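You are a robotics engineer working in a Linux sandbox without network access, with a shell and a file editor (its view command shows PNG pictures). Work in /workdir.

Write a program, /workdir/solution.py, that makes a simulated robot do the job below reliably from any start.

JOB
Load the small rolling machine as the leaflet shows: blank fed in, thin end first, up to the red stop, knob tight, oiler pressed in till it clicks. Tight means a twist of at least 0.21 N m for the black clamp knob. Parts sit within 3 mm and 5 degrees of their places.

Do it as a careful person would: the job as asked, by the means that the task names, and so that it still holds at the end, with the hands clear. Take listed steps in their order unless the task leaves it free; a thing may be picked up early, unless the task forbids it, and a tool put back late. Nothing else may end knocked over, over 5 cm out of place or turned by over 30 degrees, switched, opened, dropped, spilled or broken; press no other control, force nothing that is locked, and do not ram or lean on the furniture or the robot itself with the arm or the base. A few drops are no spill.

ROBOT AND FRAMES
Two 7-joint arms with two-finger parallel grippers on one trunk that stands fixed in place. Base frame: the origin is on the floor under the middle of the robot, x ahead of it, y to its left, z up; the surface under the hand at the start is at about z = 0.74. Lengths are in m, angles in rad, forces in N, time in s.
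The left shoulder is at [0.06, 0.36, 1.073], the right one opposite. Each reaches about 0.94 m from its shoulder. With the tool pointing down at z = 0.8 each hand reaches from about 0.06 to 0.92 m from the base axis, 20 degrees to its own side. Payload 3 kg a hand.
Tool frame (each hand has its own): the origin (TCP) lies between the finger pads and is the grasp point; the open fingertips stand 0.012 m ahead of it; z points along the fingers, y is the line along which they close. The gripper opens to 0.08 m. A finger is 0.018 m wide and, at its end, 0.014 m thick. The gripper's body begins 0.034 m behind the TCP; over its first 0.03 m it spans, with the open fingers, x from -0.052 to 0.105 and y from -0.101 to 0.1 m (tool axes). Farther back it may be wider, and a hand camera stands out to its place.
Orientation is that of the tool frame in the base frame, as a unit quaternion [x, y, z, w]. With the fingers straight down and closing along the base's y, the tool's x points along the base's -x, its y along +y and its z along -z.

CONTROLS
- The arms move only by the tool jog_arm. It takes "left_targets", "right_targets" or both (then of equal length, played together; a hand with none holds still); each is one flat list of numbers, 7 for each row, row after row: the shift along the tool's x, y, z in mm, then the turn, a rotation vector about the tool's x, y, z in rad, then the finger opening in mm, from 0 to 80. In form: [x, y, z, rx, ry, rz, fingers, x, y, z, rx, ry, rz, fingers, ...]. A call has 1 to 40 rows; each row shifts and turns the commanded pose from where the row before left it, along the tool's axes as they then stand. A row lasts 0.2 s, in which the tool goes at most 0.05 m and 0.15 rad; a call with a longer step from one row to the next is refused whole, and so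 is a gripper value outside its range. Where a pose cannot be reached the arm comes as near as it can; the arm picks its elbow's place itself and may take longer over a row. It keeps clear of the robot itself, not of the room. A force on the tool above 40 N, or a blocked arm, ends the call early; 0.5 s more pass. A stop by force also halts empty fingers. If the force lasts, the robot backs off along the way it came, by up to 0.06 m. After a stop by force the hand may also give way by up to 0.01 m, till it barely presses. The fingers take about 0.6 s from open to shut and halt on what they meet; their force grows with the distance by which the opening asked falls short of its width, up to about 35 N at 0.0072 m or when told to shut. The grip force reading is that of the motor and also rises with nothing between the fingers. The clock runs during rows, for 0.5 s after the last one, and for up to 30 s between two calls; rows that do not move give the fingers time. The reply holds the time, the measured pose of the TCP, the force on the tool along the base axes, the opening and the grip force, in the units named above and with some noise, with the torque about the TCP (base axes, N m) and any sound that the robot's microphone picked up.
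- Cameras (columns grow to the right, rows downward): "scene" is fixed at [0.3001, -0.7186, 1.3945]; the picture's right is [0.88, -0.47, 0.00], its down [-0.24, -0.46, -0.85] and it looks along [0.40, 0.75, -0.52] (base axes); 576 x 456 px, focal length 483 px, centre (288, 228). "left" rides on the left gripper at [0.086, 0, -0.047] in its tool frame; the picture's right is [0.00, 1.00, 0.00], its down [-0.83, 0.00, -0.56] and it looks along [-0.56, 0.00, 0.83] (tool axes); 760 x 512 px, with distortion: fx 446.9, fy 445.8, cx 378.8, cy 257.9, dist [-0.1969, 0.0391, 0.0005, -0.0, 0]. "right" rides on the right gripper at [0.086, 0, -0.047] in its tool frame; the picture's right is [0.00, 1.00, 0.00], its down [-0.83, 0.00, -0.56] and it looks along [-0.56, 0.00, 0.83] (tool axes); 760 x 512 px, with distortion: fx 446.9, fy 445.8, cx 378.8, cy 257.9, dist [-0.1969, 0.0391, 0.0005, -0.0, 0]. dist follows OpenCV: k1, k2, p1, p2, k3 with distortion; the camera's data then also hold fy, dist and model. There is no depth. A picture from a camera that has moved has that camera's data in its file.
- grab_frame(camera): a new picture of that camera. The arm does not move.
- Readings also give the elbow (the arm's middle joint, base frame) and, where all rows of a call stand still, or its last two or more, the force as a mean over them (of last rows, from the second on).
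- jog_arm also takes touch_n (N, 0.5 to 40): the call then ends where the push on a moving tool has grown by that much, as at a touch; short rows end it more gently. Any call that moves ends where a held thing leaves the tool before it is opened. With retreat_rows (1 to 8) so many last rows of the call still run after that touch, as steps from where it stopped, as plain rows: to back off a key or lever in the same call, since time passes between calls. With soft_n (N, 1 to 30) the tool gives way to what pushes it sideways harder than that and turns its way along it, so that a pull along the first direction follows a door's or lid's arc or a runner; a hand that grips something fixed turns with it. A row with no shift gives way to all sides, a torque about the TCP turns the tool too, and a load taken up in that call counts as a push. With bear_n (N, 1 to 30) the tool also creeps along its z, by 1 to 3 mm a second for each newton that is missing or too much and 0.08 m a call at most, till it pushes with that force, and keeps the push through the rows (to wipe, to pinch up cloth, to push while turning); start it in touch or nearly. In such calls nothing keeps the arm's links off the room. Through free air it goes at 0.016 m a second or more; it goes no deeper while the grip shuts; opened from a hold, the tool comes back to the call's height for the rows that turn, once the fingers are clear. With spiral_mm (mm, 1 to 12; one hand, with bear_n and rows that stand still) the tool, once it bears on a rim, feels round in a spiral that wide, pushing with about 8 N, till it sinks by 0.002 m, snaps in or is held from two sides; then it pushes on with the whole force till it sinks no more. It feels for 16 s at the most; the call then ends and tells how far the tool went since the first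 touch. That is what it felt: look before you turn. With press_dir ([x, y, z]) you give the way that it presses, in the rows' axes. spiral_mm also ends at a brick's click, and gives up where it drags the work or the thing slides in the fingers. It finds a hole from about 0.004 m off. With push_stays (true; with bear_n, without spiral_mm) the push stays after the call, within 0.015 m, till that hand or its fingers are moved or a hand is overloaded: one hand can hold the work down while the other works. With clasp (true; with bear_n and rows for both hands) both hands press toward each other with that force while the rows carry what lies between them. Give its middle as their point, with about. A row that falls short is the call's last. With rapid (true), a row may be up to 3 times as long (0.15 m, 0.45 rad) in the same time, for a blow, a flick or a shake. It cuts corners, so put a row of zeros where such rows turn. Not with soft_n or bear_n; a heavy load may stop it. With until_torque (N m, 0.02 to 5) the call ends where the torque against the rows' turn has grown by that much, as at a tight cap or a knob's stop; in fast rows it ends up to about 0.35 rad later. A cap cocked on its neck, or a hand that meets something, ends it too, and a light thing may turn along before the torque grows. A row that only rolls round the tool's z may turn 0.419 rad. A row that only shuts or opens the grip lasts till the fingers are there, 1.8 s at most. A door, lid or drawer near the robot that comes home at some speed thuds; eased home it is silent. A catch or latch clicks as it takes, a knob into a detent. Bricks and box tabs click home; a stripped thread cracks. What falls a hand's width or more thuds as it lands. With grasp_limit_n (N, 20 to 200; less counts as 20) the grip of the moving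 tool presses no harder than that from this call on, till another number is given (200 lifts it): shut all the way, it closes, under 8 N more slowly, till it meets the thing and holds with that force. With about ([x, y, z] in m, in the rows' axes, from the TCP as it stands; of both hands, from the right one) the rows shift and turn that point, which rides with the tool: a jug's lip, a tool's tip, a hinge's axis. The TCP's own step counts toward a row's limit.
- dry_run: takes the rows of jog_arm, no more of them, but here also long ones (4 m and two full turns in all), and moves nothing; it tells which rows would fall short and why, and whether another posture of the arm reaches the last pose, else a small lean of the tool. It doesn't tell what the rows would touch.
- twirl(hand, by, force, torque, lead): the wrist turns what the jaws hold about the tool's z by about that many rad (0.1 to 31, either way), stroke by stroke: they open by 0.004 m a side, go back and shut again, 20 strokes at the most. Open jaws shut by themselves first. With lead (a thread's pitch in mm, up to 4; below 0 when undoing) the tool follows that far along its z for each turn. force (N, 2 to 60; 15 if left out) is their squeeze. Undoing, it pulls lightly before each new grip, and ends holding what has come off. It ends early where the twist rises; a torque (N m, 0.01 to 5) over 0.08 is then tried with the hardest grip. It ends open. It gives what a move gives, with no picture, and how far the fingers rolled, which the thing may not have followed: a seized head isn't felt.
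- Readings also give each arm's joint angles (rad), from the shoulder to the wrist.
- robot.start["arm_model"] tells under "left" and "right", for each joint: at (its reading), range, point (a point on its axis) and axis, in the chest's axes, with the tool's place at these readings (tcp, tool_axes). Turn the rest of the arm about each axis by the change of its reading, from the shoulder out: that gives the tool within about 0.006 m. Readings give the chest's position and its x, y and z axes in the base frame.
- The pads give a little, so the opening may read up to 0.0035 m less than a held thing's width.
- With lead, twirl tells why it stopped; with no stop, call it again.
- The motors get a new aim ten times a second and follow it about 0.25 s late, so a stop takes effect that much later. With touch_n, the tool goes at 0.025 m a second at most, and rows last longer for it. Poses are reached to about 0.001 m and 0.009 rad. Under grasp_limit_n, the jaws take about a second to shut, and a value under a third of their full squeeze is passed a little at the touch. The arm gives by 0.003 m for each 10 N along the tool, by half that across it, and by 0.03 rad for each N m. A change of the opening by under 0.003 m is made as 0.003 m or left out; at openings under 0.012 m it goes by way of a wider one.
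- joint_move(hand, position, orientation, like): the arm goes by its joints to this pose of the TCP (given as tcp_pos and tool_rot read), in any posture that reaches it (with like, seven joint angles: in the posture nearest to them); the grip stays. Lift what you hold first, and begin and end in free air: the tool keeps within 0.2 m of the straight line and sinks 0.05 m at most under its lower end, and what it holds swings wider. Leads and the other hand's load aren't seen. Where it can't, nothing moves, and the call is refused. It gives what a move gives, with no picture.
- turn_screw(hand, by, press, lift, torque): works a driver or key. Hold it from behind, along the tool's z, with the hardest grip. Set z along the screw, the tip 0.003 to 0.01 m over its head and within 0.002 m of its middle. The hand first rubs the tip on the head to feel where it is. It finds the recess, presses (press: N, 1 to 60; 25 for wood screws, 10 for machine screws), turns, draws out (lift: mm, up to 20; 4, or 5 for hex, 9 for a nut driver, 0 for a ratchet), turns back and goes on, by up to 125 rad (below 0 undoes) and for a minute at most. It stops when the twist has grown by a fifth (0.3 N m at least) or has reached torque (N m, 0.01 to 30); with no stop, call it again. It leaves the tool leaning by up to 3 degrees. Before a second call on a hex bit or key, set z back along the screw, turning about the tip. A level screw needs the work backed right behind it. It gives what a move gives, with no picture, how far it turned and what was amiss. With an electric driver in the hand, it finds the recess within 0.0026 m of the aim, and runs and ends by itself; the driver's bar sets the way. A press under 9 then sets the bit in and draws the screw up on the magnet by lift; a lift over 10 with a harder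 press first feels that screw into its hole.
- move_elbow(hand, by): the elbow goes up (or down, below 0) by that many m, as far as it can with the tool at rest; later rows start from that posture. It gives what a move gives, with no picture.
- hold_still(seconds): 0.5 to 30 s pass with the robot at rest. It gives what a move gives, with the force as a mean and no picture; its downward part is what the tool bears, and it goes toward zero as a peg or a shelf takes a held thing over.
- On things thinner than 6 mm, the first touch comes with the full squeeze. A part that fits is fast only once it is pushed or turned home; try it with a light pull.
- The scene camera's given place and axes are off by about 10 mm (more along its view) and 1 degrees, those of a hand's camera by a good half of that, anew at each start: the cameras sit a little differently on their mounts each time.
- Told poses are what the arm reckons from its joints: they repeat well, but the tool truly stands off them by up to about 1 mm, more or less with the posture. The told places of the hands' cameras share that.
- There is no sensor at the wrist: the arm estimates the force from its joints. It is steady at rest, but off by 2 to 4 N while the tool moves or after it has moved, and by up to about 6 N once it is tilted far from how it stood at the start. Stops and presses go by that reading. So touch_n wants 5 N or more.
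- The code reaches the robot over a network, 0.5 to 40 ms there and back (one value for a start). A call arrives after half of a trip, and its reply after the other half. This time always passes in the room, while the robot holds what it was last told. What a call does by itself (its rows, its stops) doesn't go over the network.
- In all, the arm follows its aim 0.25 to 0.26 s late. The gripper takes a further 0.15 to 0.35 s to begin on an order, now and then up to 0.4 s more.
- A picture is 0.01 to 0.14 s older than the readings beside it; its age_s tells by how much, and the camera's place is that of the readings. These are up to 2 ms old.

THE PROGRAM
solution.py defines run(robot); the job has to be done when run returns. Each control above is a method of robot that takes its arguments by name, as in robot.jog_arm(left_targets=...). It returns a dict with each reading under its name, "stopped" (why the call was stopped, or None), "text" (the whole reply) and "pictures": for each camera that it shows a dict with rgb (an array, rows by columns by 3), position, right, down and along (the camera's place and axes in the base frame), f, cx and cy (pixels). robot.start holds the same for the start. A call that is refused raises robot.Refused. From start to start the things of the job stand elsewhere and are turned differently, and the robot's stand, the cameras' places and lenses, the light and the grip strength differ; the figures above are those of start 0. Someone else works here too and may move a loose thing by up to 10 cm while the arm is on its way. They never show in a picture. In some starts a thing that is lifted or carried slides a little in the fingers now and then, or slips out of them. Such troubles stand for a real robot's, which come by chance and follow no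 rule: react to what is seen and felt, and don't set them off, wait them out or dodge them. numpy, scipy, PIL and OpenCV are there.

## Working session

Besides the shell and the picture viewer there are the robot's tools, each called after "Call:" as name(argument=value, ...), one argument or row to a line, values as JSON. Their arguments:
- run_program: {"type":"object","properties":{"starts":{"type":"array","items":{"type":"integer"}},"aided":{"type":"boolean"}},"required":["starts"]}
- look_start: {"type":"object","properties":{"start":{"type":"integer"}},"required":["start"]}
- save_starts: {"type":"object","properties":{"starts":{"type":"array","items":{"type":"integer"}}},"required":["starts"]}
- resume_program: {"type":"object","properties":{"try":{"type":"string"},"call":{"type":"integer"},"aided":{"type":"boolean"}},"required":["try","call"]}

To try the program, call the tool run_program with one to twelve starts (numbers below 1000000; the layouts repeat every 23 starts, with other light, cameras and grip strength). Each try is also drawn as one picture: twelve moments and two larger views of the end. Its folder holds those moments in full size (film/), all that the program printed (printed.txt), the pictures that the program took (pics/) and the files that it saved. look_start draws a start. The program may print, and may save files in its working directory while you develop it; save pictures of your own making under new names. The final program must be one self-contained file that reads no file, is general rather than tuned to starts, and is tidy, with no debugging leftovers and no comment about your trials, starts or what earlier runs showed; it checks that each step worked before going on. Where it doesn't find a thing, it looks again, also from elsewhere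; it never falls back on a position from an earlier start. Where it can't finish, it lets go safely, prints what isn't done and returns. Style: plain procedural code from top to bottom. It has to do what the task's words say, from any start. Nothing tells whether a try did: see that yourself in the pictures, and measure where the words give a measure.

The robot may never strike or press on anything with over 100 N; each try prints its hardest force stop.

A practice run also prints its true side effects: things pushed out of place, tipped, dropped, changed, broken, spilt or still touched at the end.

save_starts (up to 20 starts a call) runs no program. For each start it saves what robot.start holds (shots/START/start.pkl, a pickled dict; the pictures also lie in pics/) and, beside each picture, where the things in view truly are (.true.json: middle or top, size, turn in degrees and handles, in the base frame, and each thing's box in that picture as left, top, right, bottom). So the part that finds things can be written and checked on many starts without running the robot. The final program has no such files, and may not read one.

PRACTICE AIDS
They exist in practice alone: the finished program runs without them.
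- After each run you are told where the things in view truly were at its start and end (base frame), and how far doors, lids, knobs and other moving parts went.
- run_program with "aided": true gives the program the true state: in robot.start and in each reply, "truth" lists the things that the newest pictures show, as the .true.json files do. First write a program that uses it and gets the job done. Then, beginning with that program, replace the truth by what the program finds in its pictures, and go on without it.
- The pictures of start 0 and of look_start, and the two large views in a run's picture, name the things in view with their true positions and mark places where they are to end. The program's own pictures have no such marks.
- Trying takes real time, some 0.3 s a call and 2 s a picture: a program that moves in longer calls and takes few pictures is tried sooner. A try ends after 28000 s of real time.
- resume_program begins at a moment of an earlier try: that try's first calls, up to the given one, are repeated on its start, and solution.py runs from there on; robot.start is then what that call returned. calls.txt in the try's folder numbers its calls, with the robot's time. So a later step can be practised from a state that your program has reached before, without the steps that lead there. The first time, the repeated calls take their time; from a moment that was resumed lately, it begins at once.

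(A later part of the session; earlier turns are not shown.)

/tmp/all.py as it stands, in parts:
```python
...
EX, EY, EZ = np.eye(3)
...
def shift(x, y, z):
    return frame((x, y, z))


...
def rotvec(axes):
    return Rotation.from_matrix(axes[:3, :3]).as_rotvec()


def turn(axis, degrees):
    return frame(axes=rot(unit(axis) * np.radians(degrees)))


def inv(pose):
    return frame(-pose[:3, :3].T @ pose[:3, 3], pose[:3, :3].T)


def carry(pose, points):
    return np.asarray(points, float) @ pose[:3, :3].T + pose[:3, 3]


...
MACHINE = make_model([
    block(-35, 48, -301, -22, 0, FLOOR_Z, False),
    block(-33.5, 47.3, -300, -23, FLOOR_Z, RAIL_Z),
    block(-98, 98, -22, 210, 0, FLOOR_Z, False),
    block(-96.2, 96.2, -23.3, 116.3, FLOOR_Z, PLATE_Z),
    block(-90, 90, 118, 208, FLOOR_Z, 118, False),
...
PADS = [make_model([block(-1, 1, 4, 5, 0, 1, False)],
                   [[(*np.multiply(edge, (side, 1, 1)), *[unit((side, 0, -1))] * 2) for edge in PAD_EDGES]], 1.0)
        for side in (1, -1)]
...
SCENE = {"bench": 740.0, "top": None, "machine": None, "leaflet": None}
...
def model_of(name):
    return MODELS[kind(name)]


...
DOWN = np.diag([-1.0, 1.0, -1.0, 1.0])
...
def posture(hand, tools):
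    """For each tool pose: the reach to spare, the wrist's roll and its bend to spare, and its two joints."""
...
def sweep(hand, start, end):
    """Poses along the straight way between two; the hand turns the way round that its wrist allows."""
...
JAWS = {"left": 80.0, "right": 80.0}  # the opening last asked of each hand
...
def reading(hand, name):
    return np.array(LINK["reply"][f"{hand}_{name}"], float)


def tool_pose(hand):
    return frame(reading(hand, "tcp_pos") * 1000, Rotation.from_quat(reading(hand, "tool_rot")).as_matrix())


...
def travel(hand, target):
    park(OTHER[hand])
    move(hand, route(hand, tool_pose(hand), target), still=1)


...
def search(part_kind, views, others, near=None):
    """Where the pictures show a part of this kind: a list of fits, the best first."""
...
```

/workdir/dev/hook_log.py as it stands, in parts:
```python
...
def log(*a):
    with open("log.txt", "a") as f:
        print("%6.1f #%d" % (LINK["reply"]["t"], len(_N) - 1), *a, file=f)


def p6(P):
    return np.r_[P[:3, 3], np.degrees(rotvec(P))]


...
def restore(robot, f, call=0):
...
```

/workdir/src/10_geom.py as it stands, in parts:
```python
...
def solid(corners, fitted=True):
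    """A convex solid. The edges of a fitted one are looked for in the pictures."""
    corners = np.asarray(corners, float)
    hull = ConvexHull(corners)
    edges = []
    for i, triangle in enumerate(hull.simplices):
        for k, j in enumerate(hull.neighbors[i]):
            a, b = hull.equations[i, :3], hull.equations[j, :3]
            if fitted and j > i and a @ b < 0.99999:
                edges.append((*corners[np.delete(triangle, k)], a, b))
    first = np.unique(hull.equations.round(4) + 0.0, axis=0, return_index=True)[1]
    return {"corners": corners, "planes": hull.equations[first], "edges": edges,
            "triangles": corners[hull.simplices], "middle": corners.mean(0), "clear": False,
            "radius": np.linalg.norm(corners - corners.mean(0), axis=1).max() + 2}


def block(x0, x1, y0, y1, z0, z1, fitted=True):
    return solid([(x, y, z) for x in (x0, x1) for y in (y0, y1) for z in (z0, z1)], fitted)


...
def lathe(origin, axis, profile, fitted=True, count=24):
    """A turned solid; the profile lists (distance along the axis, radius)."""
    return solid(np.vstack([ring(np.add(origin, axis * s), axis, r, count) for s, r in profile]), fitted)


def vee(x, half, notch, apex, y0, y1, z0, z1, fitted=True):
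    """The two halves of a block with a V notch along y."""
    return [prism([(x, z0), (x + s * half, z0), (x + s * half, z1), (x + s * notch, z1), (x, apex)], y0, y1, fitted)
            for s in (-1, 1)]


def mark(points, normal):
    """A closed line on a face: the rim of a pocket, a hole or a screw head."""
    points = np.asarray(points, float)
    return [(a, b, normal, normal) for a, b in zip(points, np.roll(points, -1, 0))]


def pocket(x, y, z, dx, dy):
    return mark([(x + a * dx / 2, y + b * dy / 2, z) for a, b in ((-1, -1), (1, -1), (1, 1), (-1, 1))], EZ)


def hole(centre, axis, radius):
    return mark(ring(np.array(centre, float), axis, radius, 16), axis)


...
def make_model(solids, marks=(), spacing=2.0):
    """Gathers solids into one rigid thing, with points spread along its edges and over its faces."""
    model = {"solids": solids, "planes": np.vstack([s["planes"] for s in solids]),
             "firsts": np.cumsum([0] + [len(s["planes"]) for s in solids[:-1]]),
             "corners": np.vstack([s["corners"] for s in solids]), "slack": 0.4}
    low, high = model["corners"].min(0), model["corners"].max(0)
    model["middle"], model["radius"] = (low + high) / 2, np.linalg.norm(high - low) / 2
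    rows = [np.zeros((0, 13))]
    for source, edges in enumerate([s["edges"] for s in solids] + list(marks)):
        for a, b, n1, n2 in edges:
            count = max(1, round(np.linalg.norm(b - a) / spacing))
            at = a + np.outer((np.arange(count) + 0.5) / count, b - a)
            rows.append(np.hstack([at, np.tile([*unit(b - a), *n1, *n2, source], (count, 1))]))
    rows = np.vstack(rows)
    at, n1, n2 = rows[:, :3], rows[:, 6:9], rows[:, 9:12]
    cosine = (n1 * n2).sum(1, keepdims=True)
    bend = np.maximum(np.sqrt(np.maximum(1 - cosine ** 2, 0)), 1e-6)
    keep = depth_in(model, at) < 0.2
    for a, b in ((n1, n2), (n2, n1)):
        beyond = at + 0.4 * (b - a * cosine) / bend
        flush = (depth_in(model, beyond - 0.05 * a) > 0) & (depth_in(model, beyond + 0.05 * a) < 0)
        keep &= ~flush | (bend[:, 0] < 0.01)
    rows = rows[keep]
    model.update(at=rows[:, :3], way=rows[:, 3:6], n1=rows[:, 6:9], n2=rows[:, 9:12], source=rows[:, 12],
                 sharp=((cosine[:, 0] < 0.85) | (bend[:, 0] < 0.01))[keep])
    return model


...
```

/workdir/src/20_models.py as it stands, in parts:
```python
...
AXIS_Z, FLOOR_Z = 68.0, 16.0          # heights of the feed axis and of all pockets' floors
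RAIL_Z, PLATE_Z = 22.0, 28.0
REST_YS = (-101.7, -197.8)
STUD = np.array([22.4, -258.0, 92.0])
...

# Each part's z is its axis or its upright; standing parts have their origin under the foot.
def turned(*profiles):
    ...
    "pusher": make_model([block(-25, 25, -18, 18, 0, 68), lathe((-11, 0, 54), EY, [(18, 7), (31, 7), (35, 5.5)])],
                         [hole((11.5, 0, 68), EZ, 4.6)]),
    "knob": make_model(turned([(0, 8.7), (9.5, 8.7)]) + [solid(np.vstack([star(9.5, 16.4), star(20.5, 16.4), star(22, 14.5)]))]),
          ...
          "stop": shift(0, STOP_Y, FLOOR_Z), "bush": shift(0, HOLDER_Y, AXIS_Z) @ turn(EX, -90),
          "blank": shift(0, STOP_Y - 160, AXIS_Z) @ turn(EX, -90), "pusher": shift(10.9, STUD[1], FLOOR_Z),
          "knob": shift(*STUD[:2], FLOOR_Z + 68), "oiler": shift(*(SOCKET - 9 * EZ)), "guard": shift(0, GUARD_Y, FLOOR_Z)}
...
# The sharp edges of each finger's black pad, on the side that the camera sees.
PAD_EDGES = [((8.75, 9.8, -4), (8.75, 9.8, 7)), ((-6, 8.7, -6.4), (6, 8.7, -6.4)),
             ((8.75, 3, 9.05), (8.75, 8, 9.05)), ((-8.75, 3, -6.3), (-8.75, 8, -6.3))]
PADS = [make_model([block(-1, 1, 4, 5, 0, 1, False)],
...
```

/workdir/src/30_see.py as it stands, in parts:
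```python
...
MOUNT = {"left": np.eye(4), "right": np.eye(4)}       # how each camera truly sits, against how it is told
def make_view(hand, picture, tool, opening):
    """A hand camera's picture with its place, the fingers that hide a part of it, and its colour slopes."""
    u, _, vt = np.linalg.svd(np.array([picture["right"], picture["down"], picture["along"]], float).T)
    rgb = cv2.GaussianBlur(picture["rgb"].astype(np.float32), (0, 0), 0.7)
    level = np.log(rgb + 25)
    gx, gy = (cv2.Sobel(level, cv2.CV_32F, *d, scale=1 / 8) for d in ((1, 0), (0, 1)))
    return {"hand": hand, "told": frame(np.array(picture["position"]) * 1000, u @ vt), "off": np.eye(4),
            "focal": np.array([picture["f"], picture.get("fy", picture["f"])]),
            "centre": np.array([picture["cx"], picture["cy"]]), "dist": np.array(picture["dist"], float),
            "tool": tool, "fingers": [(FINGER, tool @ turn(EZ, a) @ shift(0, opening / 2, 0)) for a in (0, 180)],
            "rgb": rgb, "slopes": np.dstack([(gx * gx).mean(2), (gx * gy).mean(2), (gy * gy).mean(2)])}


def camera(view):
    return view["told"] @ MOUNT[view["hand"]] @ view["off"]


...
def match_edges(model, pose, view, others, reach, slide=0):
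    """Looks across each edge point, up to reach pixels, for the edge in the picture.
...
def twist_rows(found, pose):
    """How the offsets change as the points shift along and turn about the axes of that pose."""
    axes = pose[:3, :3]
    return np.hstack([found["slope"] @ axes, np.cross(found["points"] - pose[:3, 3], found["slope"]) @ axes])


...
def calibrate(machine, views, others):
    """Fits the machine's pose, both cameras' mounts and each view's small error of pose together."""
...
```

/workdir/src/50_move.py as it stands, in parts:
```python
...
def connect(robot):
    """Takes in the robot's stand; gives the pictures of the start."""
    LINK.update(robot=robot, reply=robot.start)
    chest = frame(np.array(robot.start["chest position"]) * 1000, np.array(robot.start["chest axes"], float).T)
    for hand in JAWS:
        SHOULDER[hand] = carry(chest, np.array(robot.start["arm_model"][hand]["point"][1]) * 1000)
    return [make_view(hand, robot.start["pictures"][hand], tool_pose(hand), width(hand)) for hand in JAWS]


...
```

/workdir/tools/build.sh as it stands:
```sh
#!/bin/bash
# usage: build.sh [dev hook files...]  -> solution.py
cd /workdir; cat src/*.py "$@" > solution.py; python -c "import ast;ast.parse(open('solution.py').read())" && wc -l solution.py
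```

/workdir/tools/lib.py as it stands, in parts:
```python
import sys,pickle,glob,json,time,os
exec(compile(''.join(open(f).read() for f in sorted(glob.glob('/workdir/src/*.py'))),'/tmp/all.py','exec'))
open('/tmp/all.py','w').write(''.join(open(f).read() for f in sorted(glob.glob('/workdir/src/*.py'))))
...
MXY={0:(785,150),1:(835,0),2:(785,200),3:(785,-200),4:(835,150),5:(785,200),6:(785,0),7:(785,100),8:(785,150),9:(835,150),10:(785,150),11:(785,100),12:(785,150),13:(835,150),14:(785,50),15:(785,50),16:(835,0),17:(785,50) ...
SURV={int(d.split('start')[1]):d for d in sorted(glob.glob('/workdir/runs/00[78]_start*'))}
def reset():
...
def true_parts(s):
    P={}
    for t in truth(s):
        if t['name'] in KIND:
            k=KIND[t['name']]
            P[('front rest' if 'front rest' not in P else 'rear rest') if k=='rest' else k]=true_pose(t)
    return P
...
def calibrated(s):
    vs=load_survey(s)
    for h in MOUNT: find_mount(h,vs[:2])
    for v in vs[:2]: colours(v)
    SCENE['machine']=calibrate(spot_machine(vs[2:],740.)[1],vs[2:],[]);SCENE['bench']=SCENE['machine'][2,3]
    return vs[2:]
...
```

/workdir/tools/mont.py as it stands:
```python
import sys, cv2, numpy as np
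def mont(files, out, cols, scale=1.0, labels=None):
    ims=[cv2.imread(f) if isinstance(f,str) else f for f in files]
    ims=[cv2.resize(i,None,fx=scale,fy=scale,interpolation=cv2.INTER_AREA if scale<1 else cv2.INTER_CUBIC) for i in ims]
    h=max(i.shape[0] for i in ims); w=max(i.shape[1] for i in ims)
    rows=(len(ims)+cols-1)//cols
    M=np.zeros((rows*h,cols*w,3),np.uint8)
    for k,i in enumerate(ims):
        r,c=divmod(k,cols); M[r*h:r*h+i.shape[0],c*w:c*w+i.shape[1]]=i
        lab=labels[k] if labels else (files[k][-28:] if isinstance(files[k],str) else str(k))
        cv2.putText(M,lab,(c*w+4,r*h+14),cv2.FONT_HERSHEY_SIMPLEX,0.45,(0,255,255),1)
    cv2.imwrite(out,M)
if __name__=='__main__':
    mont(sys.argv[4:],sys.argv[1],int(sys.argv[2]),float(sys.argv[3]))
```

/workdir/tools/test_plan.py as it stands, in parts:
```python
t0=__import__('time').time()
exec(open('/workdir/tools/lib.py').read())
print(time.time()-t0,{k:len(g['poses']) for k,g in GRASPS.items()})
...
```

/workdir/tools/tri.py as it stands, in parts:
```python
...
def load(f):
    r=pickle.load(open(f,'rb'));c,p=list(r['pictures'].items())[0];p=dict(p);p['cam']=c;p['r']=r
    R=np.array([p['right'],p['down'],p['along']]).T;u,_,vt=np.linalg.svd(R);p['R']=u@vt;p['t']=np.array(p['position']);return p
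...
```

```bash
cd /workdir
python - <<'E'
s=open('src/30_see.py').read()
s=s.replace('''    level = np.log(rgb + 25)
    gx, gy = (cv2.Sobel(level, cv2.CV_32F, *d, scale=1 / 8) for d in ((1, 0), (0, 1)))
''','''    level = cv2.blur(cv2.dilate(rgb, np.ones((9, 9))) + cv2.erode(rgb, np.ones((9, 9))), (3, 3)) / 2 + 25
    gx, gy = (cv2.Sobel(rgb, cv2.CV_32F, *d, scale=1 / 8) / level for d in ((1, 0), (0, 1)))
''')
open('src/30_see.py','w').write(s)
s=open('tools/lib.py').read()
s=s.replace("exec(compile(","def log(*a): pass\nexec(compile(",1)
s=s.replace("glob.glob('/workdir/runs/00[78]_start*'))}","glob.glob('/workdir/runs/00[789]_start*')+glob.glob('/workdir/runs/010_start*'))}")
open('tools/lib.py','w').write(s)
E
cat > tools/bundle.py <<'E'
exec(open('/workdir/tools/lib.py').read())
def edge_ids(model):
    keys={};ids=[]
    for i in range(len(model['at'])):
        src=int(model['source'][i])
        n=(model['source']==src)
        ways=len(np.unique(np.abs(model['way'][n]).round(2),axis=0))
        if ways>5: k=(src,'round')
        else:
            w=model['way'][i];p=model['at'][i];k=(src,*np.abs(w).round(2),*(p-w*(p@w)).round(1))
        ids.append(keys.setdefault(k,len(keys)))
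    return np.array(ids),list(keys)
ids,keys=edge_ids(MACHINE);pids=[edge_ids(p) for p in PADS]
NG=4*len(keys)+3*8
rad=np.zeros((len(ids),3))
for e,k in enumerate(keys):
    if k[1]=='round':
        m=ids==e;c=MACHINE['at'][m].mean(0);d=MACHINE['at'][m]-c
        ax=EY if np.ptp(d[:,1])<0.1 else EZ
        d-=np.outer(d@ax,ax);rad[m]=d/np.linalg.norm(d,axis=1,keepdims=True)
data=[]
for s in sorted(SURV):
    vs=calibrated(s);SCENE['leaflet']=None
    M=SCENE['machine'];others=[(model_of(n),p) for n,p in true_parts(s).items()]
    M=calibrate(M,vs,others)
    NL=18+6*len(vs)+6
    rows=[];off=[];wt=[]
    for i,v in enumerate(vs):
        bare={**v,'fingers':[],'off':np.eye(4)};h=list(MOUNT).index(v['hand'])
        found=[match_edges(MACHINE,M,v,others,3)]+[match_edges(pad,pose,bare,[],3) for pad,(_,pose) in zip(PADS,v['fingers'])]
        for j,f in enumerate(found):
            n=len(f['offset']);r=np.zeros((n,NG+NL),np.float32);L=r[:,NG:]
            L[:,6+6*h:12+6*h]=-twist_rows(f,camera(v))
            C=camera(v);loc=carry(inv(C),f['points']);sl=f['slope']@C[:3,:3]
            L[:,NL-6+3*h]=(sl[:,:2]*loc[:,:2]).sum(1);L[:,NL-5+3*h]=sl[:,0]*loc[:,2]/447;L[:,NL-4+3*h]=sl[:,1]*loc[:,2]/447
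            if j==0:
                L[:,:6]=twist_rows(f,M);L[:,18+6*i:24+6*i]=L[:,6+6*h:12+6*h]
                e=ids[f['index']]
                for a in range(3): r[np.arange(n),4*e+a]=f['slope'][:,a]
                r[np.arange(n),4*e+3]=(f['slope']*rad[f['index']]).sum(1)
            else:
                e=pids[j-1][0][f['index']]+4*(j-1);sl=f['slope']@v['fingers'][j-1][1][:3,:3]
                for a in range(3): r[np.arange(n),4*len(keys)+3*e+a]=sl[:,a]
            rows.append(r);off.append(f['offset']);wt.append(f['weight']*(0.2 if j==0 else 0.05))
    lens=float(sys.argv[1])
    spread=np.r_[.6,.6,.4,1e-4,1e-4,1e-3,np.tile([10,10,15,.012,.012,.012],2),np.tile([.6,.6,.6,8e-4,8e-4,8e-4],len(vs)),np.tile([.005*lens,2*lens,2*lens],2)]
    T=shift(*MXY[s],740)
    drift=np.concatenate([np.r_[p[:3,3],rotvec(p)] for p in [inv(T)@M]+[MOUNT[h] for h in MOUNT]+[v['off'] for v in vs]]+[np.zeros(6)])
    import scipy.sparse as sp
    data.append((s,sp.csr_matrix(np.vstack(rows)),np.concatenate(off),np.concatenate(wt),spread,drift,[MOUNT[h].copy() for h in MOUNT]))
g=np.zeros(NG);ls=[np.zeros(len(d[4])) for d in data]
for sc in (3,1.5,1,.8,.8,.8):
    H=np.eye(NG)/4.;b=np.zeros(NG);keep=[]
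    for (s,A,o,w,spread,drift,_),l in zip(data,ls):
        res=o-A@np.r_[g,l];W=w/(1+(res/sc)**2)**2
        N=(A.T@sp.diags(W)@A).toarray();y=A.T@(W*o)
        N[NG:,NG:]+=np.diag(spread**-2.);y[NG:]-=drift*spread**-2.
        K=np.linalg.inv(N[NG:,NG:]);H+=N[:NG,:NG]-N[:NG,NG:]@K@N[NG:,:NG];b+=y[:NG]-N[:NG,NG:]@K@y[NG:];keep.append((K,N[NG:,:NG],y[NG:]))
    g=np.linalg.solve(H,b);ls=[K@(y-B@g) for K,B,y in keep]
sd=np.sqrt(np.diag(np.linalg.inv(H)))
for (s,A,o,w,spread,drift,mt),l in zip(data,ls):
    res=o-A@np.r_[g,l];vo=(drift+l)[18:-6].reshape(-1,6)
    print(s,'med res %.3f -> %.3f'%(np.median(np.abs(o[w>0.1])),np.median(np.abs(res[w>0.1]))),'mach',(drift+l)[:3],'dmount',l[6:9],l[12:15],'lens',l[-6:]*(100,1,1,100,1,1),'view',vo[:,:3].std().round(2),(vo[:,3:].std()*1000).round(2))
for e,k in enumerate(keys):
    m=ids==e;c=MACHINE['at'][m].mean(0);x=g[4*e:4*e+4];d=sd[4*e:4*e+4]
    if d.min()<0.5: print(k[0],'round' if k[1]=='round' else 'xyz'[int(np.argmax(k[1:4]))],' '.join('%7.2f(%.1f)'%(a+b_,s_) if s_<1.2 else '%7.1f     '%a for a,b_,s_ in zip([*c,0],x,d)),' was',c.round(1))
print(g[4*len(keys):].reshape(-1,3),sd[4*len(keys):].reshape(-1,3))
E
time python tools/bundle.py 1
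```

```text
0 med res 0.294 -> 0.202 mach [-0.49 -1.35 -0.12] dmount [-0.71 -0.49  0.98] [-0.12 -0.    1.16] lens [-0.05 -0.24 -0.93 -0.32  0.57 -0.37] view 0.46 0.49
1 med res 0.276 -> 0.162 mach [-0.48  0.64 -0.23] dmount [ 0.19 -0.13  1.01] [ 0.21 -0.39  0.44] lens [-0.19 -1.09 -1.19  0.19 -1.1   0.39] view 0.32 0.26
3 med res 0.262 -> 0.169 mach [ 0.29 -0.53  0.34] dmount [ 0.   -0.69  0.66] [-0.06  0.08  1.08] lens [ 0.16 -0.13 -0.02 -0.12 -0.12 -0.1 ] view 0.29 0.28
5 med res 0.272 -> 0.173 mach [-0.16  0.66 -0.  ] dmount [ 0.07 -0.34  0.87] [ 0.43 -0.18  0.52] lens [-0.11 -0.87 -0.68  0.07 -0.97  0.19] view 0.42 0.25
6 med res 0.246 -> 0.159 mach [-0.26  0.15 -0.07] dmount [-0.16  0.22  1.45] [ 0.13 -0.23  0.51] lens [-0.09 -1.32 -1.24  0.19 -0.18  0.49] view 0.32 0.41
7 med res 0.264 -> 0.167 mach [ 0.3   0.84 -0.07] dmount [ 0.67 -0.21  1.18] [ 0.41 -0.26  0.49] lens [-0.18 -0.89 -0.67  0.1  -1.09  0.15] view 0.35 0.26
8 med res 0.247 -> 0.144 mach [-0.33  0.38  0.32] dmount [ 0.19 -0.37  1.04] [ 0.15 -0.1   0.69] lens [-0.   -0.77 -0.34  0.11 -0.69  0.17] view 0.27 0.21
13 med res 0.255 -> 0.159 mach [ 0.07 -0.88  0.09] dmount [-0.25 -0.38  0.85] [-0.22 -0.17  0.87] lens [-0.11 -0.04 -0.57 -0.02 -0.4   0.1 ] view 0.33 0.25
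14 med res 0.261 -> 0.178 mach [-0.44 -0.27 -0.04] dmount [-0.14 -0.21  0.65] [ 0.11 -0.3   0.83] lens [-0.07 -0.16 -0.72 -0.12 -0.29  0.78] view 0.31 0.21
15 med res 0.292 -> 0.202 mach [-0.43  0.21 -0.07] dmount [ 0.1  -0.26  1.13] [ 0.1  -0.03  0.82] lens [-0.21 -0.57 -0.83 -0.02 -0.6  -0.42] view 0.2 0.18
17 med res 0.246 -> 0.148 mach [ 0.21 -0.48  0.24] dmount [-0.21 -0.18  1.  ] [-0.24 -0.14  0.76] lens [-0.11  0.03 -0.47  0.03  0.1   0.52] view 0.28 0.22
21 med res 0.261 -> 0.155 mach [-0.62 -0.44  0.19] dmount [ 0.06 -0.19  1.03] [-0.49 -1.01  0.02] lens [-0.11 -0.18 -0.44  0.19 -0.55  1.01] view 0.34 0.28
22 med res 0.243 -> 0.152 mach [ 0.14 -0.59 -0.06] dmount [-0.38 -0.22  0.61] [-0.09  0.17  1.06] lens [ 0.11 -0.31 -0.12 -0.06  0.27 -0.04] view 0.33 0.22
1 y  -31.83(0.2)  -161.5        14.60(0.2)     0.0       was [ -33.5 -161.5   16. ]
1 x     6.9      -299.63(0.2)   16.23(0.6)     0.0       was [   6.9 -300.    16. ]
1 z  -32.56(0.8) -302.08(0.5)    19.0          0.0       was [ -33.5 -300.    19. ]
1 x     6.9      -299.78(0.2)   21.77(0.2)     0.0       was [   6.9 -300.    22. ]
1 y   46.86(0.2)  -161.5        21.84(0.2)     0.0       was [  47.3 -161.5   22. ]
1 y  -33.71(0.2)  -161.5        21.81(0.2)     0.0       was [ -33.5 -161.5   22. ]
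3 y  -96.08(0.2)    46.5        15.15(0.2)     0.0       was [-96.2  46.5  16. ]
3 x     0.0       -23.27(0.2)   15.57(0.2)     0.0       was [  0.  -23.3  16. ]
3 z   96.19(0.6)  -23.21(0.4)    22.0          0.0       was [ 96.2 -23.3  22. ]
3 z  -95.97(0.3)  -23.66(0.2)    22.0          0.0       was [-96.2 -23.3  22. ]
3 x     0.0       -23.54(0.1)   27.59(0.2)     0.0       was [  0.  -23.3  28. ]
3 y   95.96(0.4)    46.5        27.84(0.4)     0.0       was [96.2 46.5 28. ]
3 z  -96.01(0.2)  116.64(0.3)    22.0          0.0       was [-96.2 116.3  22. ]
3 y  -96.59(0.2)    46.5        28.38(0.2)     0.0       was [-96.2  46.5  28. ]
3 x     0.0       115.86(0.2)   28.08(0.2)     0.0       was [  0.  116.3  28. ]
5 y  -93.86(0.2)   163.0       118.15(0.3)     0.0       was [-93. 163. 118.]
5 x     0.0       115.26(0.2)  117.17(0.2)     0.0       was [  0. 116. 118.]
5 z   92.56(1.1)  115.20(0.5)   120.5          0.0       was [ 93.  116.  120.5]
5 z  -93.93(0.3)  115.53(0.4)   120.5          0.0       was [-93.  116.  120.5]
5 x     0.0       115.60(0.2)  122.99(0.2)     0.0       was [  0. 116. 123.]
5 y   92.63(0.3)   163.0       122.28(0.2)     0.0       was [ 93. 163. 123.]
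5 z  -93.40(0.4)  209.65(0.4)   120.5          0.0       was [-93.  210.  120.5]
5 y  -94.44(0.2)   163.0       123.08(0.3)     0.0       was [-93. 163. 123.]
5 x     0.0       209.57(0.2)  122.30(0.2)     0.0       was [  0. 210. 123.]
6 y  -26.11(0.2)    -6.3        27.72(0.4)     0.0       was [-26.   -6.3  28. ]
6 x    -0.0         6.49(0.2)   28.63(0.7)     0.0       was [-0.   6.7 28. ]
6 x    -0.0       -19.84(0.2)   28.32(0.3)     0.0       was [ -0.  -19.3  28. ]
6 z   25.90(0.2)  -19.52(0.2)    64.1          0.0       was [ 26.  -19.3  64.1]
6 z  -26.31(0.2)  -19.66(0.1)    64.1          0.0       was [-26.  -19.3  64.1]
6 x    -0.0       -19.71(0.2)  100.35(0.2)     0.0       was [ -0.  -19.3 100.2]
6 z   25.71(0.3)    6.37(0.2)    64.1          0.0       was [26.   6.7 64.1]
6 y   26.18(0.3)    -6.3       100.16(0.3)     0.0       was [ 26.   -6.3 100.2]
6 z  -26.21(0.2)    6.47(0.1)    64.1          0.0       was [-26.    6.7  64.1]
6 y  -26.25(0.2)    -6.3       100.18(0.2)     0.0       was [-26.   -6.3 100.2]
6 x     0.0         6.50(0.1)  100.46(0.2)     0.0       was [  0.    6.7 100.2]
7 round   -0.25(0.2)   -6.60(0.2)  105.99(0.2)   -0.02(0.0)  was [  0.   -6.2 105.6]
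8 round   22.69(0.2) -257.94(0.2)   57.83(0.2)   -0.12(0.0)  was [  22.4 -258.    56.8]
17 y -122.31(0.2)  -220.0         0.63(0.2)     0.0       was [-122. -220.    0.]
17 x  -100.0       -69.72(0.2)    0.71(0.3)     0.0       was [-100.  -70.    0.]
17 x  -100.0      -369.48(0.5)     0.0          0.0       was [-100. -370.    0.]
17 z -122.31(0.4) -369.66(0.7)     2.0          0.0       was [-122. -370.    2.]
17 x  -100.0      -370.17(0.2)    4.06(0.3)     0.0       was [-100. -370.    4.]
17 z  -78.54(0.5)  -69.89(0.5)     2.0          0.0       was [-78. -70.   2.]
17 y  -78.26(0.2)  -220.0         4.01(0.2)     0.0       was [ -78. -220.    4.]
17 z -122.41(0.4)  -70.09(0.4)     2.0          0.0       was [-122.  -70.    2.]
17 y -122.37(0.1)  -220.0         0.93(0.2)     0.0       was [-122. -220.    4.]
17 x  -100.0       -69.05(0.2)    2.84(0.2)     0.0       was [-100.  -70.    4.]
22 y -181.44(0.2)    73.0         1.19(0.8)     0.0       was [-181.   73.    0.]
22 x  -155.0       128.22(0.2)    0.82(0.5)     0.0       was [-155.  129.    0.]
22 x  -155.0        16.56(0.2)    0.33(0.3)     0.0       was [-155.   17.    0.]
22 y -129.19(0.2)    73.0          0.0          0.0       was [-129.   73.    0.]
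22 z -129.13(0.4)   16.91(0.5)     2.0          0.0       was [-129.   17.    2.]
22 z -181.50(0.4)   17.32(0.8)     2.0          0.0       was [-181.   17.    2.]
22 x  -155.0        16.56(0.2)    4.08(0.2)     0.0       was [-155.   17.    4.]
22 y -129.11(0.2)    73.0         2.68(0.3)     0.0       was [-129.   73.    4.]
22 y -181.54(0.2)    73.0         1.85(0.3)     0.0       was [-181.   73.    4.]
22 x  -155.0       128.70(0.2)    2.64(0.3)     0.0       was [-155.  129.    4.]
23 round -155.41(0.2)   38.41(0.2)    9.57(0.2)   -0.46(0.0)  was [-155.    38.6    9.8]
26 x     0.0      -114.08(0.2)   21.79(0.2)     0.0       was [   0. -114.   22.]
26 y   20.04(0.3)  -101.7        21.36(0.4)     0.0       was [  20.3 -101.7   22. ]
26 x     0.0       -89.24(0.1)   21.85(0.2)     0.0       was [  0.  -89.4  22. ]
26 y  -20.57(0.2)  -101.7        21.88(0.3)     0.0       was [ -20.3 -101.7   22. ]
27 x     0.0      -210.09(0.2)   21.76(0.2)     0.0       was [   0.  -210.1   22. ]
27 y   20.05(0.3)  -197.8        21.44(0.4)     0.0       was [  20.3 -197.8   22. ]
27 x     0.0      -185.34(0.2)   21.90(0.2)     0.0       was [   0.  -185.5   22. ]
27 y  -20.68(0.2)  -197.8        21.65(0.3)     0.0       was [ -20.3 -197.8   22. ]
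28 x    10.9      -276.13(0.2)   21.80(0.2)     0.0       was [  10.9 -276.3   22. ]
28 y   35.93(0.3)  -258.0        21.60(0.4)     0.0       was [  36.2 -258.    22. ]
28 x    10.9      -239.31(0.2)   21.91(0.2)     0.0       was [  10.9 -239.7   22. ]
28 y  -14.58(0.2)  -258.0        21.88(0.3)     0.0       was [ -14.4 -258.    22. ]
29 x     0.0        77.91(0.2)   29.02(1.0)     0.0       was [ 0.  78.7 28. ]
29 x    -0.0        99.00(0.4)    28.0          0.0       was [-0.  99.3 28. ]
30 x   -86.5        15.68(0.2)   27.78(0.3)     0.0       was [-86.5  16.   28. ]
30 y  -83.86(0.2)    44.7        27.56(0.3)     0.0       was [-83.6  44.7  28. ]
30 x   -86.5        73.16(0.2)   27.84(0.3)     0.0       was [-86.5  73.4  28. ]
30 y  -89.75(0.2)    44.7        27.65(0.2)     0.0       was [-89.4  44.7  28. ]
32 x    -2.7       -19.47(0.4)   83.96(0.7)     0.0       was [ -2.7 -19.3  81.5]
32 x    -7.6       -19.14(0.4)    79.4          0.0       was [ -7.6 -19.3  79.4]
32 z   -11.4       -18.84(0.4)    75.6          0.0       was [-11.4 -19.3  75.6]
32 z  -14.50(0.6)  -19.53(0.4)    70.7          0.0       was [-13.5 -19.3  70.7]
32 z  -13.77(0.6)  -19.38(0.4)    65.3          0.0       was [-13.5 -19.3  65.3]
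32 x     7.6       -19.44(0.5)    56.6          0.0       was [  7.6 -19.3  56.6]
32 z    11.4       -19.80(0.4)    60.4          0.0       was [ 11.4 -19.3  60.4]
32 z   12.07(0.8)  -18.45(0.5)    65.3          0.0       was [ 13.5 -19.3  65.3]
32 z   13.07(0.6)  -18.37(0.5)    70.7          0.0       was [ 13.5 -19.3  70.7]
32 z   11.88(1.1)  -19.89(0.5)    75.6          0.0       was [ 11.4 -19.3  75.6]
32 x     2.7       -19.39(0.4)   83.85(0.6)     0.0       was [  2.7 -19.3  81.5]
34 x    -0.8        -1.97(0.5)  109.26(0.4)     0.0       was [ -0.8  -2.4 109. ]
34 x    -2.2        -2.59(1.1)  109.71(0.4)     0.0       was [ -2.2  -2.9 109. ]
34 y   -3.86(1.2)    -4.0       109.73(0.5)     0.0       was [ -3.3  -4.  109. ]
34 y   -4.43(1.2)    -8.4       110.02(0.4)     0.0       was [ -3.3  -8.4 109. ]
34 x    -2.2       -10.58(1.1)  110.11(0.4)     0.0       was [ -2.2  -9.5 109. ]
34 x    -0.8       -10.99(0.5)  109.85(0.4)     0.0       was [ -0.8 -10.  109. ]
34 x     0.8       -10.72(0.5)  109.49(0.4)     0.0       was [  0.8 -10.  109. ]
34 x     2.2        -9.83(1.1)  108.89(0.4)     0.0       was [  2.2  -9.5 109. ]
34 y    3.49(1.2)    -8.4       108.77(0.4)     0.0       was [  3.3  -8.4 109. ]
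34 y    3.38(1.2)    -4.0       108.58(0.4)     0.0       was [  3.3  -4.  109. ]
34 x     2.2        -2.76(1.2)  108.76(0.4)     0.0       was [  2.2  -2.9 109. ]
34 x     0.8        -2.00(0.5)  108.95(0.4)     0.0       was [  0.8  -2.4 109. ]
35 x   -84.9        -5.07(0.5)   28.90(0.4)     0.0       was [-84.9  -5.2  28.4]
35 x   -86.5        -5.61(1.1)   28.85(0.5)     0.0       was [-86.5  -5.8  28.4]
35 y  -88.50(0.5)    -8.6        27.89(0.7)     0.0       was [-88.3  -8.6  28.4]
35 x   -86.5       -13.47(1.1)   28.10(0.5)     0.0       was [-86.5 -13.2  28.4]
35 x   -84.9       -14.21(0.5)   28.38(0.4)     0.0       was [-84.9 -13.8  28.4]
35 x   -83.1       -14.09(0.5)   28.51(0.4)     0.0       was [-83.1 -13.8  28.4]
35 x   -81.5       -13.26(1.1)   28.61(0.5)     0.0       was [-81.5 -13.2  28.4]
35 y  -79.90(0.5)   -10.4        29.03(0.7)     0.0       was [-79.7 -10.4  28.4]
35 y  -80.57(1.1)    -7.0        29.05(0.5)     0.0       was [-80.3  -7.   28.4]
35 x   -81.5        -6.01(1.1)   29.02(0.4)     0.0       was [-81.5  -5.8  28.4]
35 x   -83.1        -5.22(0.5)   28.97(0.4)     0.0       was [-83.1  -5.2  28.4]
36 x   -84.9       106.91(0.5)   29.29(0.5)     0.0       was [-84.9 107.3  28.4]
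36 x   -84.9        98.23(0.5)   27.94(0.5)     0.0       was [-84.9  98.7  28.4]
36 x   -83.1        98.22(0.5)   28.20(0.5)     0.0       was [-83.1  98.7  28.4]
36 x   -83.1       106.77(0.5)   29.30(0.5)     0.0       was [-83.1 107.3  28.4]
[[ 0.09 -0.22  0.01]
 [-0.04 -0.86  0.06]
 [-0.31  0.01  0.87]
 [-0.12  0.    0.73]
 [-0.29 -0.36  0.04]
 [-0.01 -0.9   0.01]
 [-0.1  -0.01  0.6 ]
 [ 0.02 -0.    0.7 ]] [[1.12 0.7  2.  ]
 [1.99 0.7  0.67]
 [1.19 2.   0.9 ]
 [1.47 2.   0.72]
 [1.08 0.68 2.  ]
 [1.99 0.7  0.66]
 [1.24 2.   0.93]
 [1.5  2.   0.74]]
real	1m34.451s
user	2m0.678s
sys	0m2.670s
```

```bash
cd /workdir && python - <<'E'
s=open('src/20_models.py').read()
a=s.index('REST_YS =');b=s.index('# Each part\'s z is its axis')
s=s[:a]+'''REST_YS = (-102.0, -198.0)
STUD = np.array([23.0, -258.0, 92.0])
SOCKET = np.array([0.0, -7.0, 109.4])
STOP_Y, GUARD_Y, HOLDER_Y, PUSHER_X = 88.0, 44.0, -20.0, 11.0

MACHINE = make_model([
    block(-35, 48, -301, -22, 0, FLOOR_Z, False),
    block(-33.5, 47.1, -300.1, -23, FLOOR_Z, RAIL_Z, False),
    block(-98, 98, -22, 210, 0, FLOOR_Z, False),
    block(-96, 96, -23.8, 115.8, FLOOR_Z, PLATE_Z),
    block(-90, 90, 118, 208, FLOOR_Z, 118, False),
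    dull(block(-93.7, 93.2, 115, 209.3, 117.6, 122.6)),
    block(-26, 26, HOLDER_Y, 6.1, PLATE_Z, 100.2),
    lathe(SOCKET, EZ, [(-9.2, 8), (0, 8)]),
    lathe(STUD, EZ, [(-76, 3.9), (0, 3.9)]),
    *[lathe((x, 0, AXIS_Z), EY, profile, False, 12) for x in (-42, 42)
      for profile in ([(25, 37), (65, 37)], [(65, 10), (110, 10)], [(109, 19), (118, 19)], [(17, 16), (25, 16)])],
    dull(block(-122, -78, -370.3, -70, 0.4, 4)),
    *vee(-100, 17, 13, 16, -143, -127, 4, 29, False), *vee(-100, 17, 13, 16, -313, -297, 4, 29, False),
    dull(block(-181.1, -128.9, 16.2, 128.1, 0.4, 4)),
    lathe((-155, 38, 0), EZ, [(4, 10.6), (15.5, 10.6)]),
    *vee(-155, 22, 18, 8, 100, 123, 4, 26, False),
], [
    mark([(-33.5, -24, RAIL_Z), (-33.5, -300.1, RAIL_Z), (47.1, -300.1, RAIL_Z), (47.1, -24, RAIL_Z)], EZ)[:3],
    *[pocket(0, y, RAIL_Z, 40.8, 24.8) for y in REST_YS], pocket(PUSHER_X, STUD[1], RAIL_Z, 50.8, 36.8),
    pocket(0, STOP_Y, PLATE_Z, 20.8, 20.8), *[pocket(x, GUARD_Y, PLATE_Z, 5.9, 57.4) for x in (-86.5, 86.5)],
    hole((0, HOLDER_Y, AXIS_Z), -EY, 14), hole((0, 6, AXIS_Z), EY, 14), hole(SOCKET, EZ, 4.4),
    *[hole((x, y, PLATE_Z + 0.3), EZ, 4.5) for x in (-84, 84) for y in (-10, 102)],
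], 3.0)


'''+s[b:]
s=s.replace('shift(10.9, STUD[1], FLOOR_Z)','shift(PUSHER_X, STUD[1], FLOOR_Z)').replace('hole((11.5, 0, 68)','hole((12, 0, 68)')
s=s.replace('''PAD_EDGES = [((8.75, 9.8, -4), (8.75, 9.8, 7)), ((-6, 8.7, -6.4), (6, 8.7, -6.4)),
             ((8.75, 3, 9.05), (8.75, 8, 9.05)), ((-8.75, 3, -6.3), (-8.75, 8, -6.3))]''','''PAD_EDGES = [((8.65, 9.5, -4), (8.65, 9.5, 7)), ((-6, 7.8, -6.35), (6, 7.8, -6.35)),
             ((8.55, 3, 9.8), (8.55, 7, 9.8)), ((-8.8, 3, -5.6), (-8.8, 7, -5.6))]''')
open('src/20_models.py','w').write(s)
s=open('src/10_geom.py').read()
s=s.replace('''"clear": False,
''','''"clear": False, "dull": False,
''')
s=s.replace('''def block(x0''','''def dull(part):
    """A solid whose faces look alike, so that only its outline shows."""
    return {**part, "dull": True}


def block(x0''')
s=s.replace('''    rows = rows[keep]
    model.update(''','''    rows = rows[keep]
    outline_only = np.isin(rows[:, 12], [i for i, part in enumerate(solids) if part["dull"]])
    model.update(''').replace('''(bend[:, 0] < 0.01))[keep])''','''(bend[:, 0] < 0.01))[keep] & ~outline_only)''')
open('src/10_geom.py','w').write(s)
E
sed -i 's/if ways>5:/if ways>4 or n.sum()==16:/' tools/bundle.py; python tools/bundle.py 0.01 | cut -c1-150 | awk 'NR<=13{print substr($0,1,95); next} {print}' | python -c "
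import sys,re
for l in sys.stdin:
    m=re.search(r'was \[(.*)\]',l)
    if m:
        was=[float(x) for x in m.group(1).split()]+[0]
        now=[float(x) for x in re.findall(r'(-?\d+\.\d+)(?:\(|  )',l[:m.start()])]
        if max(abs(a-b) for a,b in zip(was,now))<0.4: continue
    print(l.rstrip())
"
```

```text
0 med res 0.210 -> 0.175 mach [-0.53 -1.05 -0.22] dmount [-0.47 -0.41 -0.09] [-0.27  0.05 -0.65
1 med res 0.201 -> 0.155 mach [-0.49  0.79 -0.16] dmount [ 0.61  0.09 -0.53] [ 0.73 -0.45  0.19
3 med res 0.176 -> 0.149 mach [ 0.3  -0.25  0.39] dmount [ 0.01 -0.33  0.01] [-0.08  0.05 -0.27
5 med res 0.193 -> 0.160 mach [-0.12  0.82  0.01] dmount [ 0.22 -0.21 -0.21] [ 0.57  0.03 -0.08
6 med res 0.181 -> 0.148 mach [-0.25  0.31 -0.07] dmount [0.34 0.48 0.29] [ 0.23 -0.21  0.2 ] l
7 med res 0.179 -> 0.149 mach [0.22 1.14 0.01] dmount [ 0.89 -0.27 -0.32] [0.59 0.13 0.36] lens
8 med res 0.171 -> 0.130 mach [-0.31  0.54  0.45] dmount [ 0.31 -0.2  -0.04] [0.34 0.02 0.02] l
13 med res 0.189 -> 0.142 mach [ 0.03 -0.66  0.02] dmount [-0.13 -0.28 -0.29] [-0.17 -0.16  0.0
14 med res 0.198 -> 0.160 mach [-0.5  -0.08 -0.03] dmount [ 0.01 -0.01 -0.36] [ 0.17 -0.69 -0.4
15 med res 0.220 -> 0.187 mach [-0.41  0.41 -0.18] dmount [ 0.4  -0.18 -0.26] [ 0.27  0.   -0.0
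17 med res 0.161 -> 0.133 mach [ 0.21 -0.24  0.22] dmount [-0.08  0.05 -0.1 ] [-0.26 -0.16 -0.1
21 med res 0.176 -> 0.138 mach [-0.62 -0.25  0.22] dmount [ 0.08  0.02 -0.16] [ 0.08 -0.51  0.4
22 med res 0.165 -> 0.135 mach [ 0.17 -0.42 -0.1 ] dmount [-0.53 -0.07  0.22] [-0.12  0.15 -0.0
3 y  -96.09(0.2)    46.0        15.10(0.2)     0.0       was [-96.  46.  16.]
3 x     0.0       -23.53(0.2)   15.57(0.3)     0.0       was [  0.  -23.8  16. ]
3 x     0.0       -23.77(0.1)   27.54(0.2)     0.0       was [  0.  -23.8  28. ]
3 z  -96.03(0.2)  116.36(0.3)    22.0          0.0       was [-96.  115.8  22. ]
3 y  -96.59(0.2)    46.0        28.30(0.2)     0.0       was [-96.  46.  28.]
5 y  -93.88(0.2)   162.1       118.10(0.3)     0.0       was [-93.7 162.1 117.6]
5 x    -0.3       115.06(0.2)  117.12(0.2)     0.0       was [ -0.3 115.  117.6]
5 z   92.64(1.2)  115.05(0.5)   120.1          0.0       was [ 93.2 115.  120.1]
5 x    -0.3       114.72(0.2)  121.39(0.3)     0.0       was [ -0.3 115.  122.6]
5 y   92.72(0.3)   162.2       122.15(0.3)     0.0       was [ 93.2 162.2 122.6]
5 x    -0.2       209.46(0.2)  122.06(0.2)     0.0       was [ -0.2 209.3 122.6]
8 round   22.71(0.2) -257.98(0.2)   57.80(0.2)   -0.05(0.0)  was [  23.  -258.    56.8]
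17 x  -100.0      -369.80(0.5)     0.4          0.0       was [-100.  -370.3    0.4]
17 z -122.48(0.4) -369.63(0.7)     2.2          0.0       was [-122.  -370.3    2.2]
17 x  -100.0      -369.79(0.3)    4.61(0.4)     0.0       was [-100.  -370.3    4. ]
17 z  -78.54(0.5)  -70.11(0.5)     2.2          0.0       was [-78.  -70.    2.2]
17 z -122.49(0.4)  -70.31(0.5)     2.2          0.0       was [-122.   -70.     2.2]
17 x  -100.0       -70.01(0.2)    4.55(0.4)     0.0       was [-100.  -70.    4.]
22 y -181.46(0.2)    72.2         1.16(0.8)     0.0       was [-181.1   72.2    0.4]
22 z -129.32(0.5)   16.49(0.6)     2.2          0.0       was [-128.9   16.2    2.2]
22 x  -155.0        16.06(0.2)    3.22(0.3)     0.0       was [-155.    16.2    4. ]
22 y -129.09(0.2)    72.1         2.56(0.3)     0.0       was [-128.9   72.1    4. ]
22 y -181.46(0.2)    72.2         2.38(0.8)     0.0       was [-181.1   72.2    4. ]
27 y   20.02(0.3)  -102.0        21.25(0.4)     0.0       was [  20.4 -102.    22. ]
28 y   20.03(0.3)  -198.0        21.35(0.4)     0.0       was [  20.4 -198.    22. ]
29 y   35.89(0.3)  -258.0        21.51(0.4)     0.0       was [  36.4 -258.    22. ]
30 x     0.0        77.62(0.2)   29.05(1.1)     0.0       was [ 0.  77.6 28. ]
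31 y  -83.87(0.2)    44.0        27.48(0.3)     0.0       was [-83.5  44.   28. ]
33 x    -2.7       -19.72(0.4)   83.95(0.7)     0.0       was [ -2.7 -20.   81.5]
33 x    -7.6       -19.44(0.4)    79.4          0.0       was [ -7.6 -20.   79.4]
33 z   -11.4       -19.25(0.5)    75.6          0.0       was [-11.4 -20.   75.6]
33 z  -14.57(0.6)  -19.81(0.4)    70.7          0.0       was [-13.5 -20.   70.7]
33 z   11.08(0.7)  -20.26(0.5)    65.3          0.0       was [ 13.5 -20.   65.3]
33 x     2.7       -19.68(0.4)   83.87(0.6)     0.0       was [  2.7 -20.   81.5]
34 x    -2.7         5.82(0.4)   82.93(0.9)     0.0       was [-2.7  6.  81.5]
34 x     2.7         6.21(0.4)   83.35(0.9)     0.0       was [ 2.7  6.  81.5]
34 z   12.47(0.8)    6.24(0.4)    65.3          0.0       was [13.5  6.  65.3]
35 round   -0.62(0.2)   -6.78(0.2)  109.22(0.2)   -0.13(0.1)  was [ -0.   -7.  109.4]
[[ 0.75 -0.19  0.01]
 [-0.03 -0.13 -0.26]
 [-0.35 -0.01  0.39]
 [-0.3  -0.    0.17]
 [ 0.24  0.17  0.03]
 [ 0.09 -0.21  0.02]
 [ 0.15 -0.    0.24]
 [ 0.12  0.    0.1 ]] [[1.19 0.74 2.  ]
 [2.   0.71 0.69]
 [1.26 2.   0.95]
 [1.53 2.   0.76]
 [1.03 0.65 2.  ]
 [1.99 0.74 0.72]
 [1.29 2.   0.97]
 [1.57 2.   0.77]]
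```

```bash
cd /workdir && python - <<'E'
s=open('src/20_models.py').read()
s=s.replace("    hole((0, HOLDER_Y, AXIS_Z), -EY, 14), hole((0, 6, AXIS_Z), EY, 14), hole(SOCKET, EZ, 4.4),\n","    hole(SOCKET, EZ, 4.4),\n")
open('src/20_models.py','w').write(s)
import pickle,numpy as np
d=pickle.load(open('shots/6/start.pkl','rb'))
for h in('left','right'): print(np.round(d['arm_model'][h]['range'],2).tolist(), d['arm_model'][h].keys())
print(np.round(d['arm_model']['right']['point'],3).tolist(),np.round(d['arm_model']['right']['axis'],2).tolist(),d['arm_model']['right']['at'])
E
tail -4 runs/010_start6/calls.txt
cat > dev/hook_b.py <<'E'


def run(robot):
    restore(robot, "/workdir/runs/010_start6/v029.pkl", 161)
    hand = "right"
    JAWS[hand] = 0
    log(p6(tool_pose(hand)), reading(hand, "joint angles"), reading(hand, "elbow"))
    T = tool_pose(hand)
    E = shift(785, -55, T[2, 3]) @ turn(EZ, 90) @ DOWN
    for tilt in (0, 15):
      for yaw in (90, -90):
        E = shift(785, -55, T[2, 3]) @ turn(EY, -tilt) @ turn(EZ, yaw) @ DOWN
        poses = list(sweep(hand, T, E)[1:])
        steps = [inv(a) @ b for a, b in zip([T] + poses, poses)]
        rows = np.array([[*s[:3, 3], *rotvec(s), 0] for s in steps])
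        try:
            r = robot.dry_run(right_targets=rows.ravel().tolist())
            log(tilt, yaw, len(rows), r["text"], [k for k in r], posture(hand, E[None]))
        except Exception as e:
            log(repr(e))
E
tools/build.sh dev/hook_log.py dev/hook_b.py
```

```text
[[-2.86, 2.86], [-1.73, 1.73], [-2.86, 2.86], [0.1, 3.04], [-2.86, 2.86], [-0.58, 3.12], [-3.65, 2.08]] dict_keys(['at', 'range', 'point', 'axis', 'slides', 'tcp', 'tool_axes'])
[[-2.86, 2.86], [-1.73, 1.73], [-2.86, 2.86], [0.1, 3.04], [-2.86, 2.86], [-0.58, 3.12], [-3.65, 2.08]] dict_keys(['at', 'range', 'point', 'axis', 'slides', 'tcp', 'tool_axes'])
[[0.06, -0.36, 0.0], [0.06, -0.36, 0.0], [-0.144, -0.37, 0.241], [-0.081, -0.369, 0.294], [0.31, -0.354, 0.262], [0.31, -0.354, 0.262], [0.398, -0.351, 0.155]] [[0.0, 0.0, 1.0], [-0.05, 1.0, 0.0], [-0.65, -0.03, 0.76], [-0.04, 1.0, 0.01], [0.96, 0.04, -0.29], [-0.04, 1.0, 0.0], [0.0, 0.0, -1.0]] [0.05149, -0.70302, -0.02042, 2.56755, -0.01344, 1.27671, 0.03962]
159 238.7 s jog_arm
160 240.0 s jog_arm
161 241.7 s jog_arm
162 247.6 s jog_arm
1491 solution.py
```

Call:
resume_program(
  try="runs/010_start6",
  call=162,
)

```text
start 6: the program ran to its end; ended at 248 s after 4 calls; force stops 0; side effects: guide bush is still touched; picture: runs/012_start6/film.png
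truly, at the start (base frame, m): green vee rest middle [0.573, -0.009, 0.769], turned 11.0 degrees; green vee rest middle [0.534, 0.13, 0.769], turned -75.0 degrees; red depth stop middle [0.571, 0.181, 0.796], turned -93.0 degrees; bronze guide bush middle [0.597, -0.141, 0.756], turned -30.0 degrees; short steel blank middle [0.685, -0.22, 0.766], turned -90.0 degrees; blue pusher block middle [0.611, -0.401, 0.774], turned 21.0 degrees; clear die guard middle [0.775, -0.489, 0.803], turned -51.0 degrees; black clamp knob middle [0.574, -0.246, 0.752], turned 99.0 degrees; brass drip oiler middle [0.576, -0.314, 0.752], turned 73.0 degrees
truly, at the end (base frame, m): green vee rest middle [0.785, -0.198, 0.785], turned 90.0 degrees; green vee rest middle [0.785, -0.102, 0.785], turned -90.0 degrees; red depth stop middle [0.785, 0.088, 0.812], turned 89.0 degrees; bronze guide bush middle [0.756, -0.058, 0.98], turned -87.0 degrees; short steel blank middle [0.685, -0.22, 0.766], turned -90.0 degrees; blue pusher block middle [0.611, -0.401, 0.774], turned 21.0 degrees; clear die guard middle [0.775, -0.489, 0.803], turned -51.0 degrees; black clamp knob middle [0.574, -0.246, 0.752], turned 99.0 degrees; brass drip oiler middle [0.576, -0.314, 0.752], turned 73.0 degrees; leaflet middle [1.072, -0.199, 0.873], turned -97.0 degrees
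```

```bash
cd /workdir && cat runs/012_start6/log.txt | cut -c1-700
```

```text
 247.6 #161 [752.1  -73.3  983.9  -94.65  58.21 -50.54] [-0.68  1.13  1.25  1.82 -2.86  0.59  0.22] [ 0.34 -0.49  1.19]
 247.6 #161 0 90 11 every row is in reach ['stopped', 'text', 'every row is in reach', 'pictures'] {'reach': array([10.98]), 'roll': array([-22.18]), 'bend': array([111.45]), 'joints': array([[[ 785.  ,  -55.  , 1190.9 ],
        [ 703.89,  -89.12, 1190.9 ]]])}
 247.6 #161 0 -90 30 every row is in reach ['stopped', 'text', 'every row is in reach', 'pictures'] {'reach': array([10.98]), 'roll': array([157.82]), 'bend': array([111.45]), 'joints': array([[[ 785.  ,  -55.  , 1190.9 ],
        [ 703.89,  -89.12, 1190.9 ]]])}
 247.6 #161 15 90 9 every row is in reach ['stopped', 'text', 'every row is in reach', 'pictures'] {'reach': array([61.26]), 'roll': array([-20.76]), 'bend': array([83.6]), 'joints': array([[[ 731.42,  -55.  , 1183.85],
        [ 653.92,  -91.14, 1163.08]]])}
 247.6 #161 15 -90 29 right hand would fall short: row 26, 27, 28, 29 (row 26: joint 2, 7 at its end (1 is at the shoulder); short by 0.001 m and 0.052 rad; another posture of the arm reaches the last pose) ['stopped', 'text', 'right hand would fall short', 'pictures'] {'reach': array([61.26]), 'roll': array([159.24]), 'bend': array([83.6]), 'joints': array([[[ 731.42,  -55.  , 1183.85],
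        [ 653.92,  -91.14, 1163.08]]])}
```

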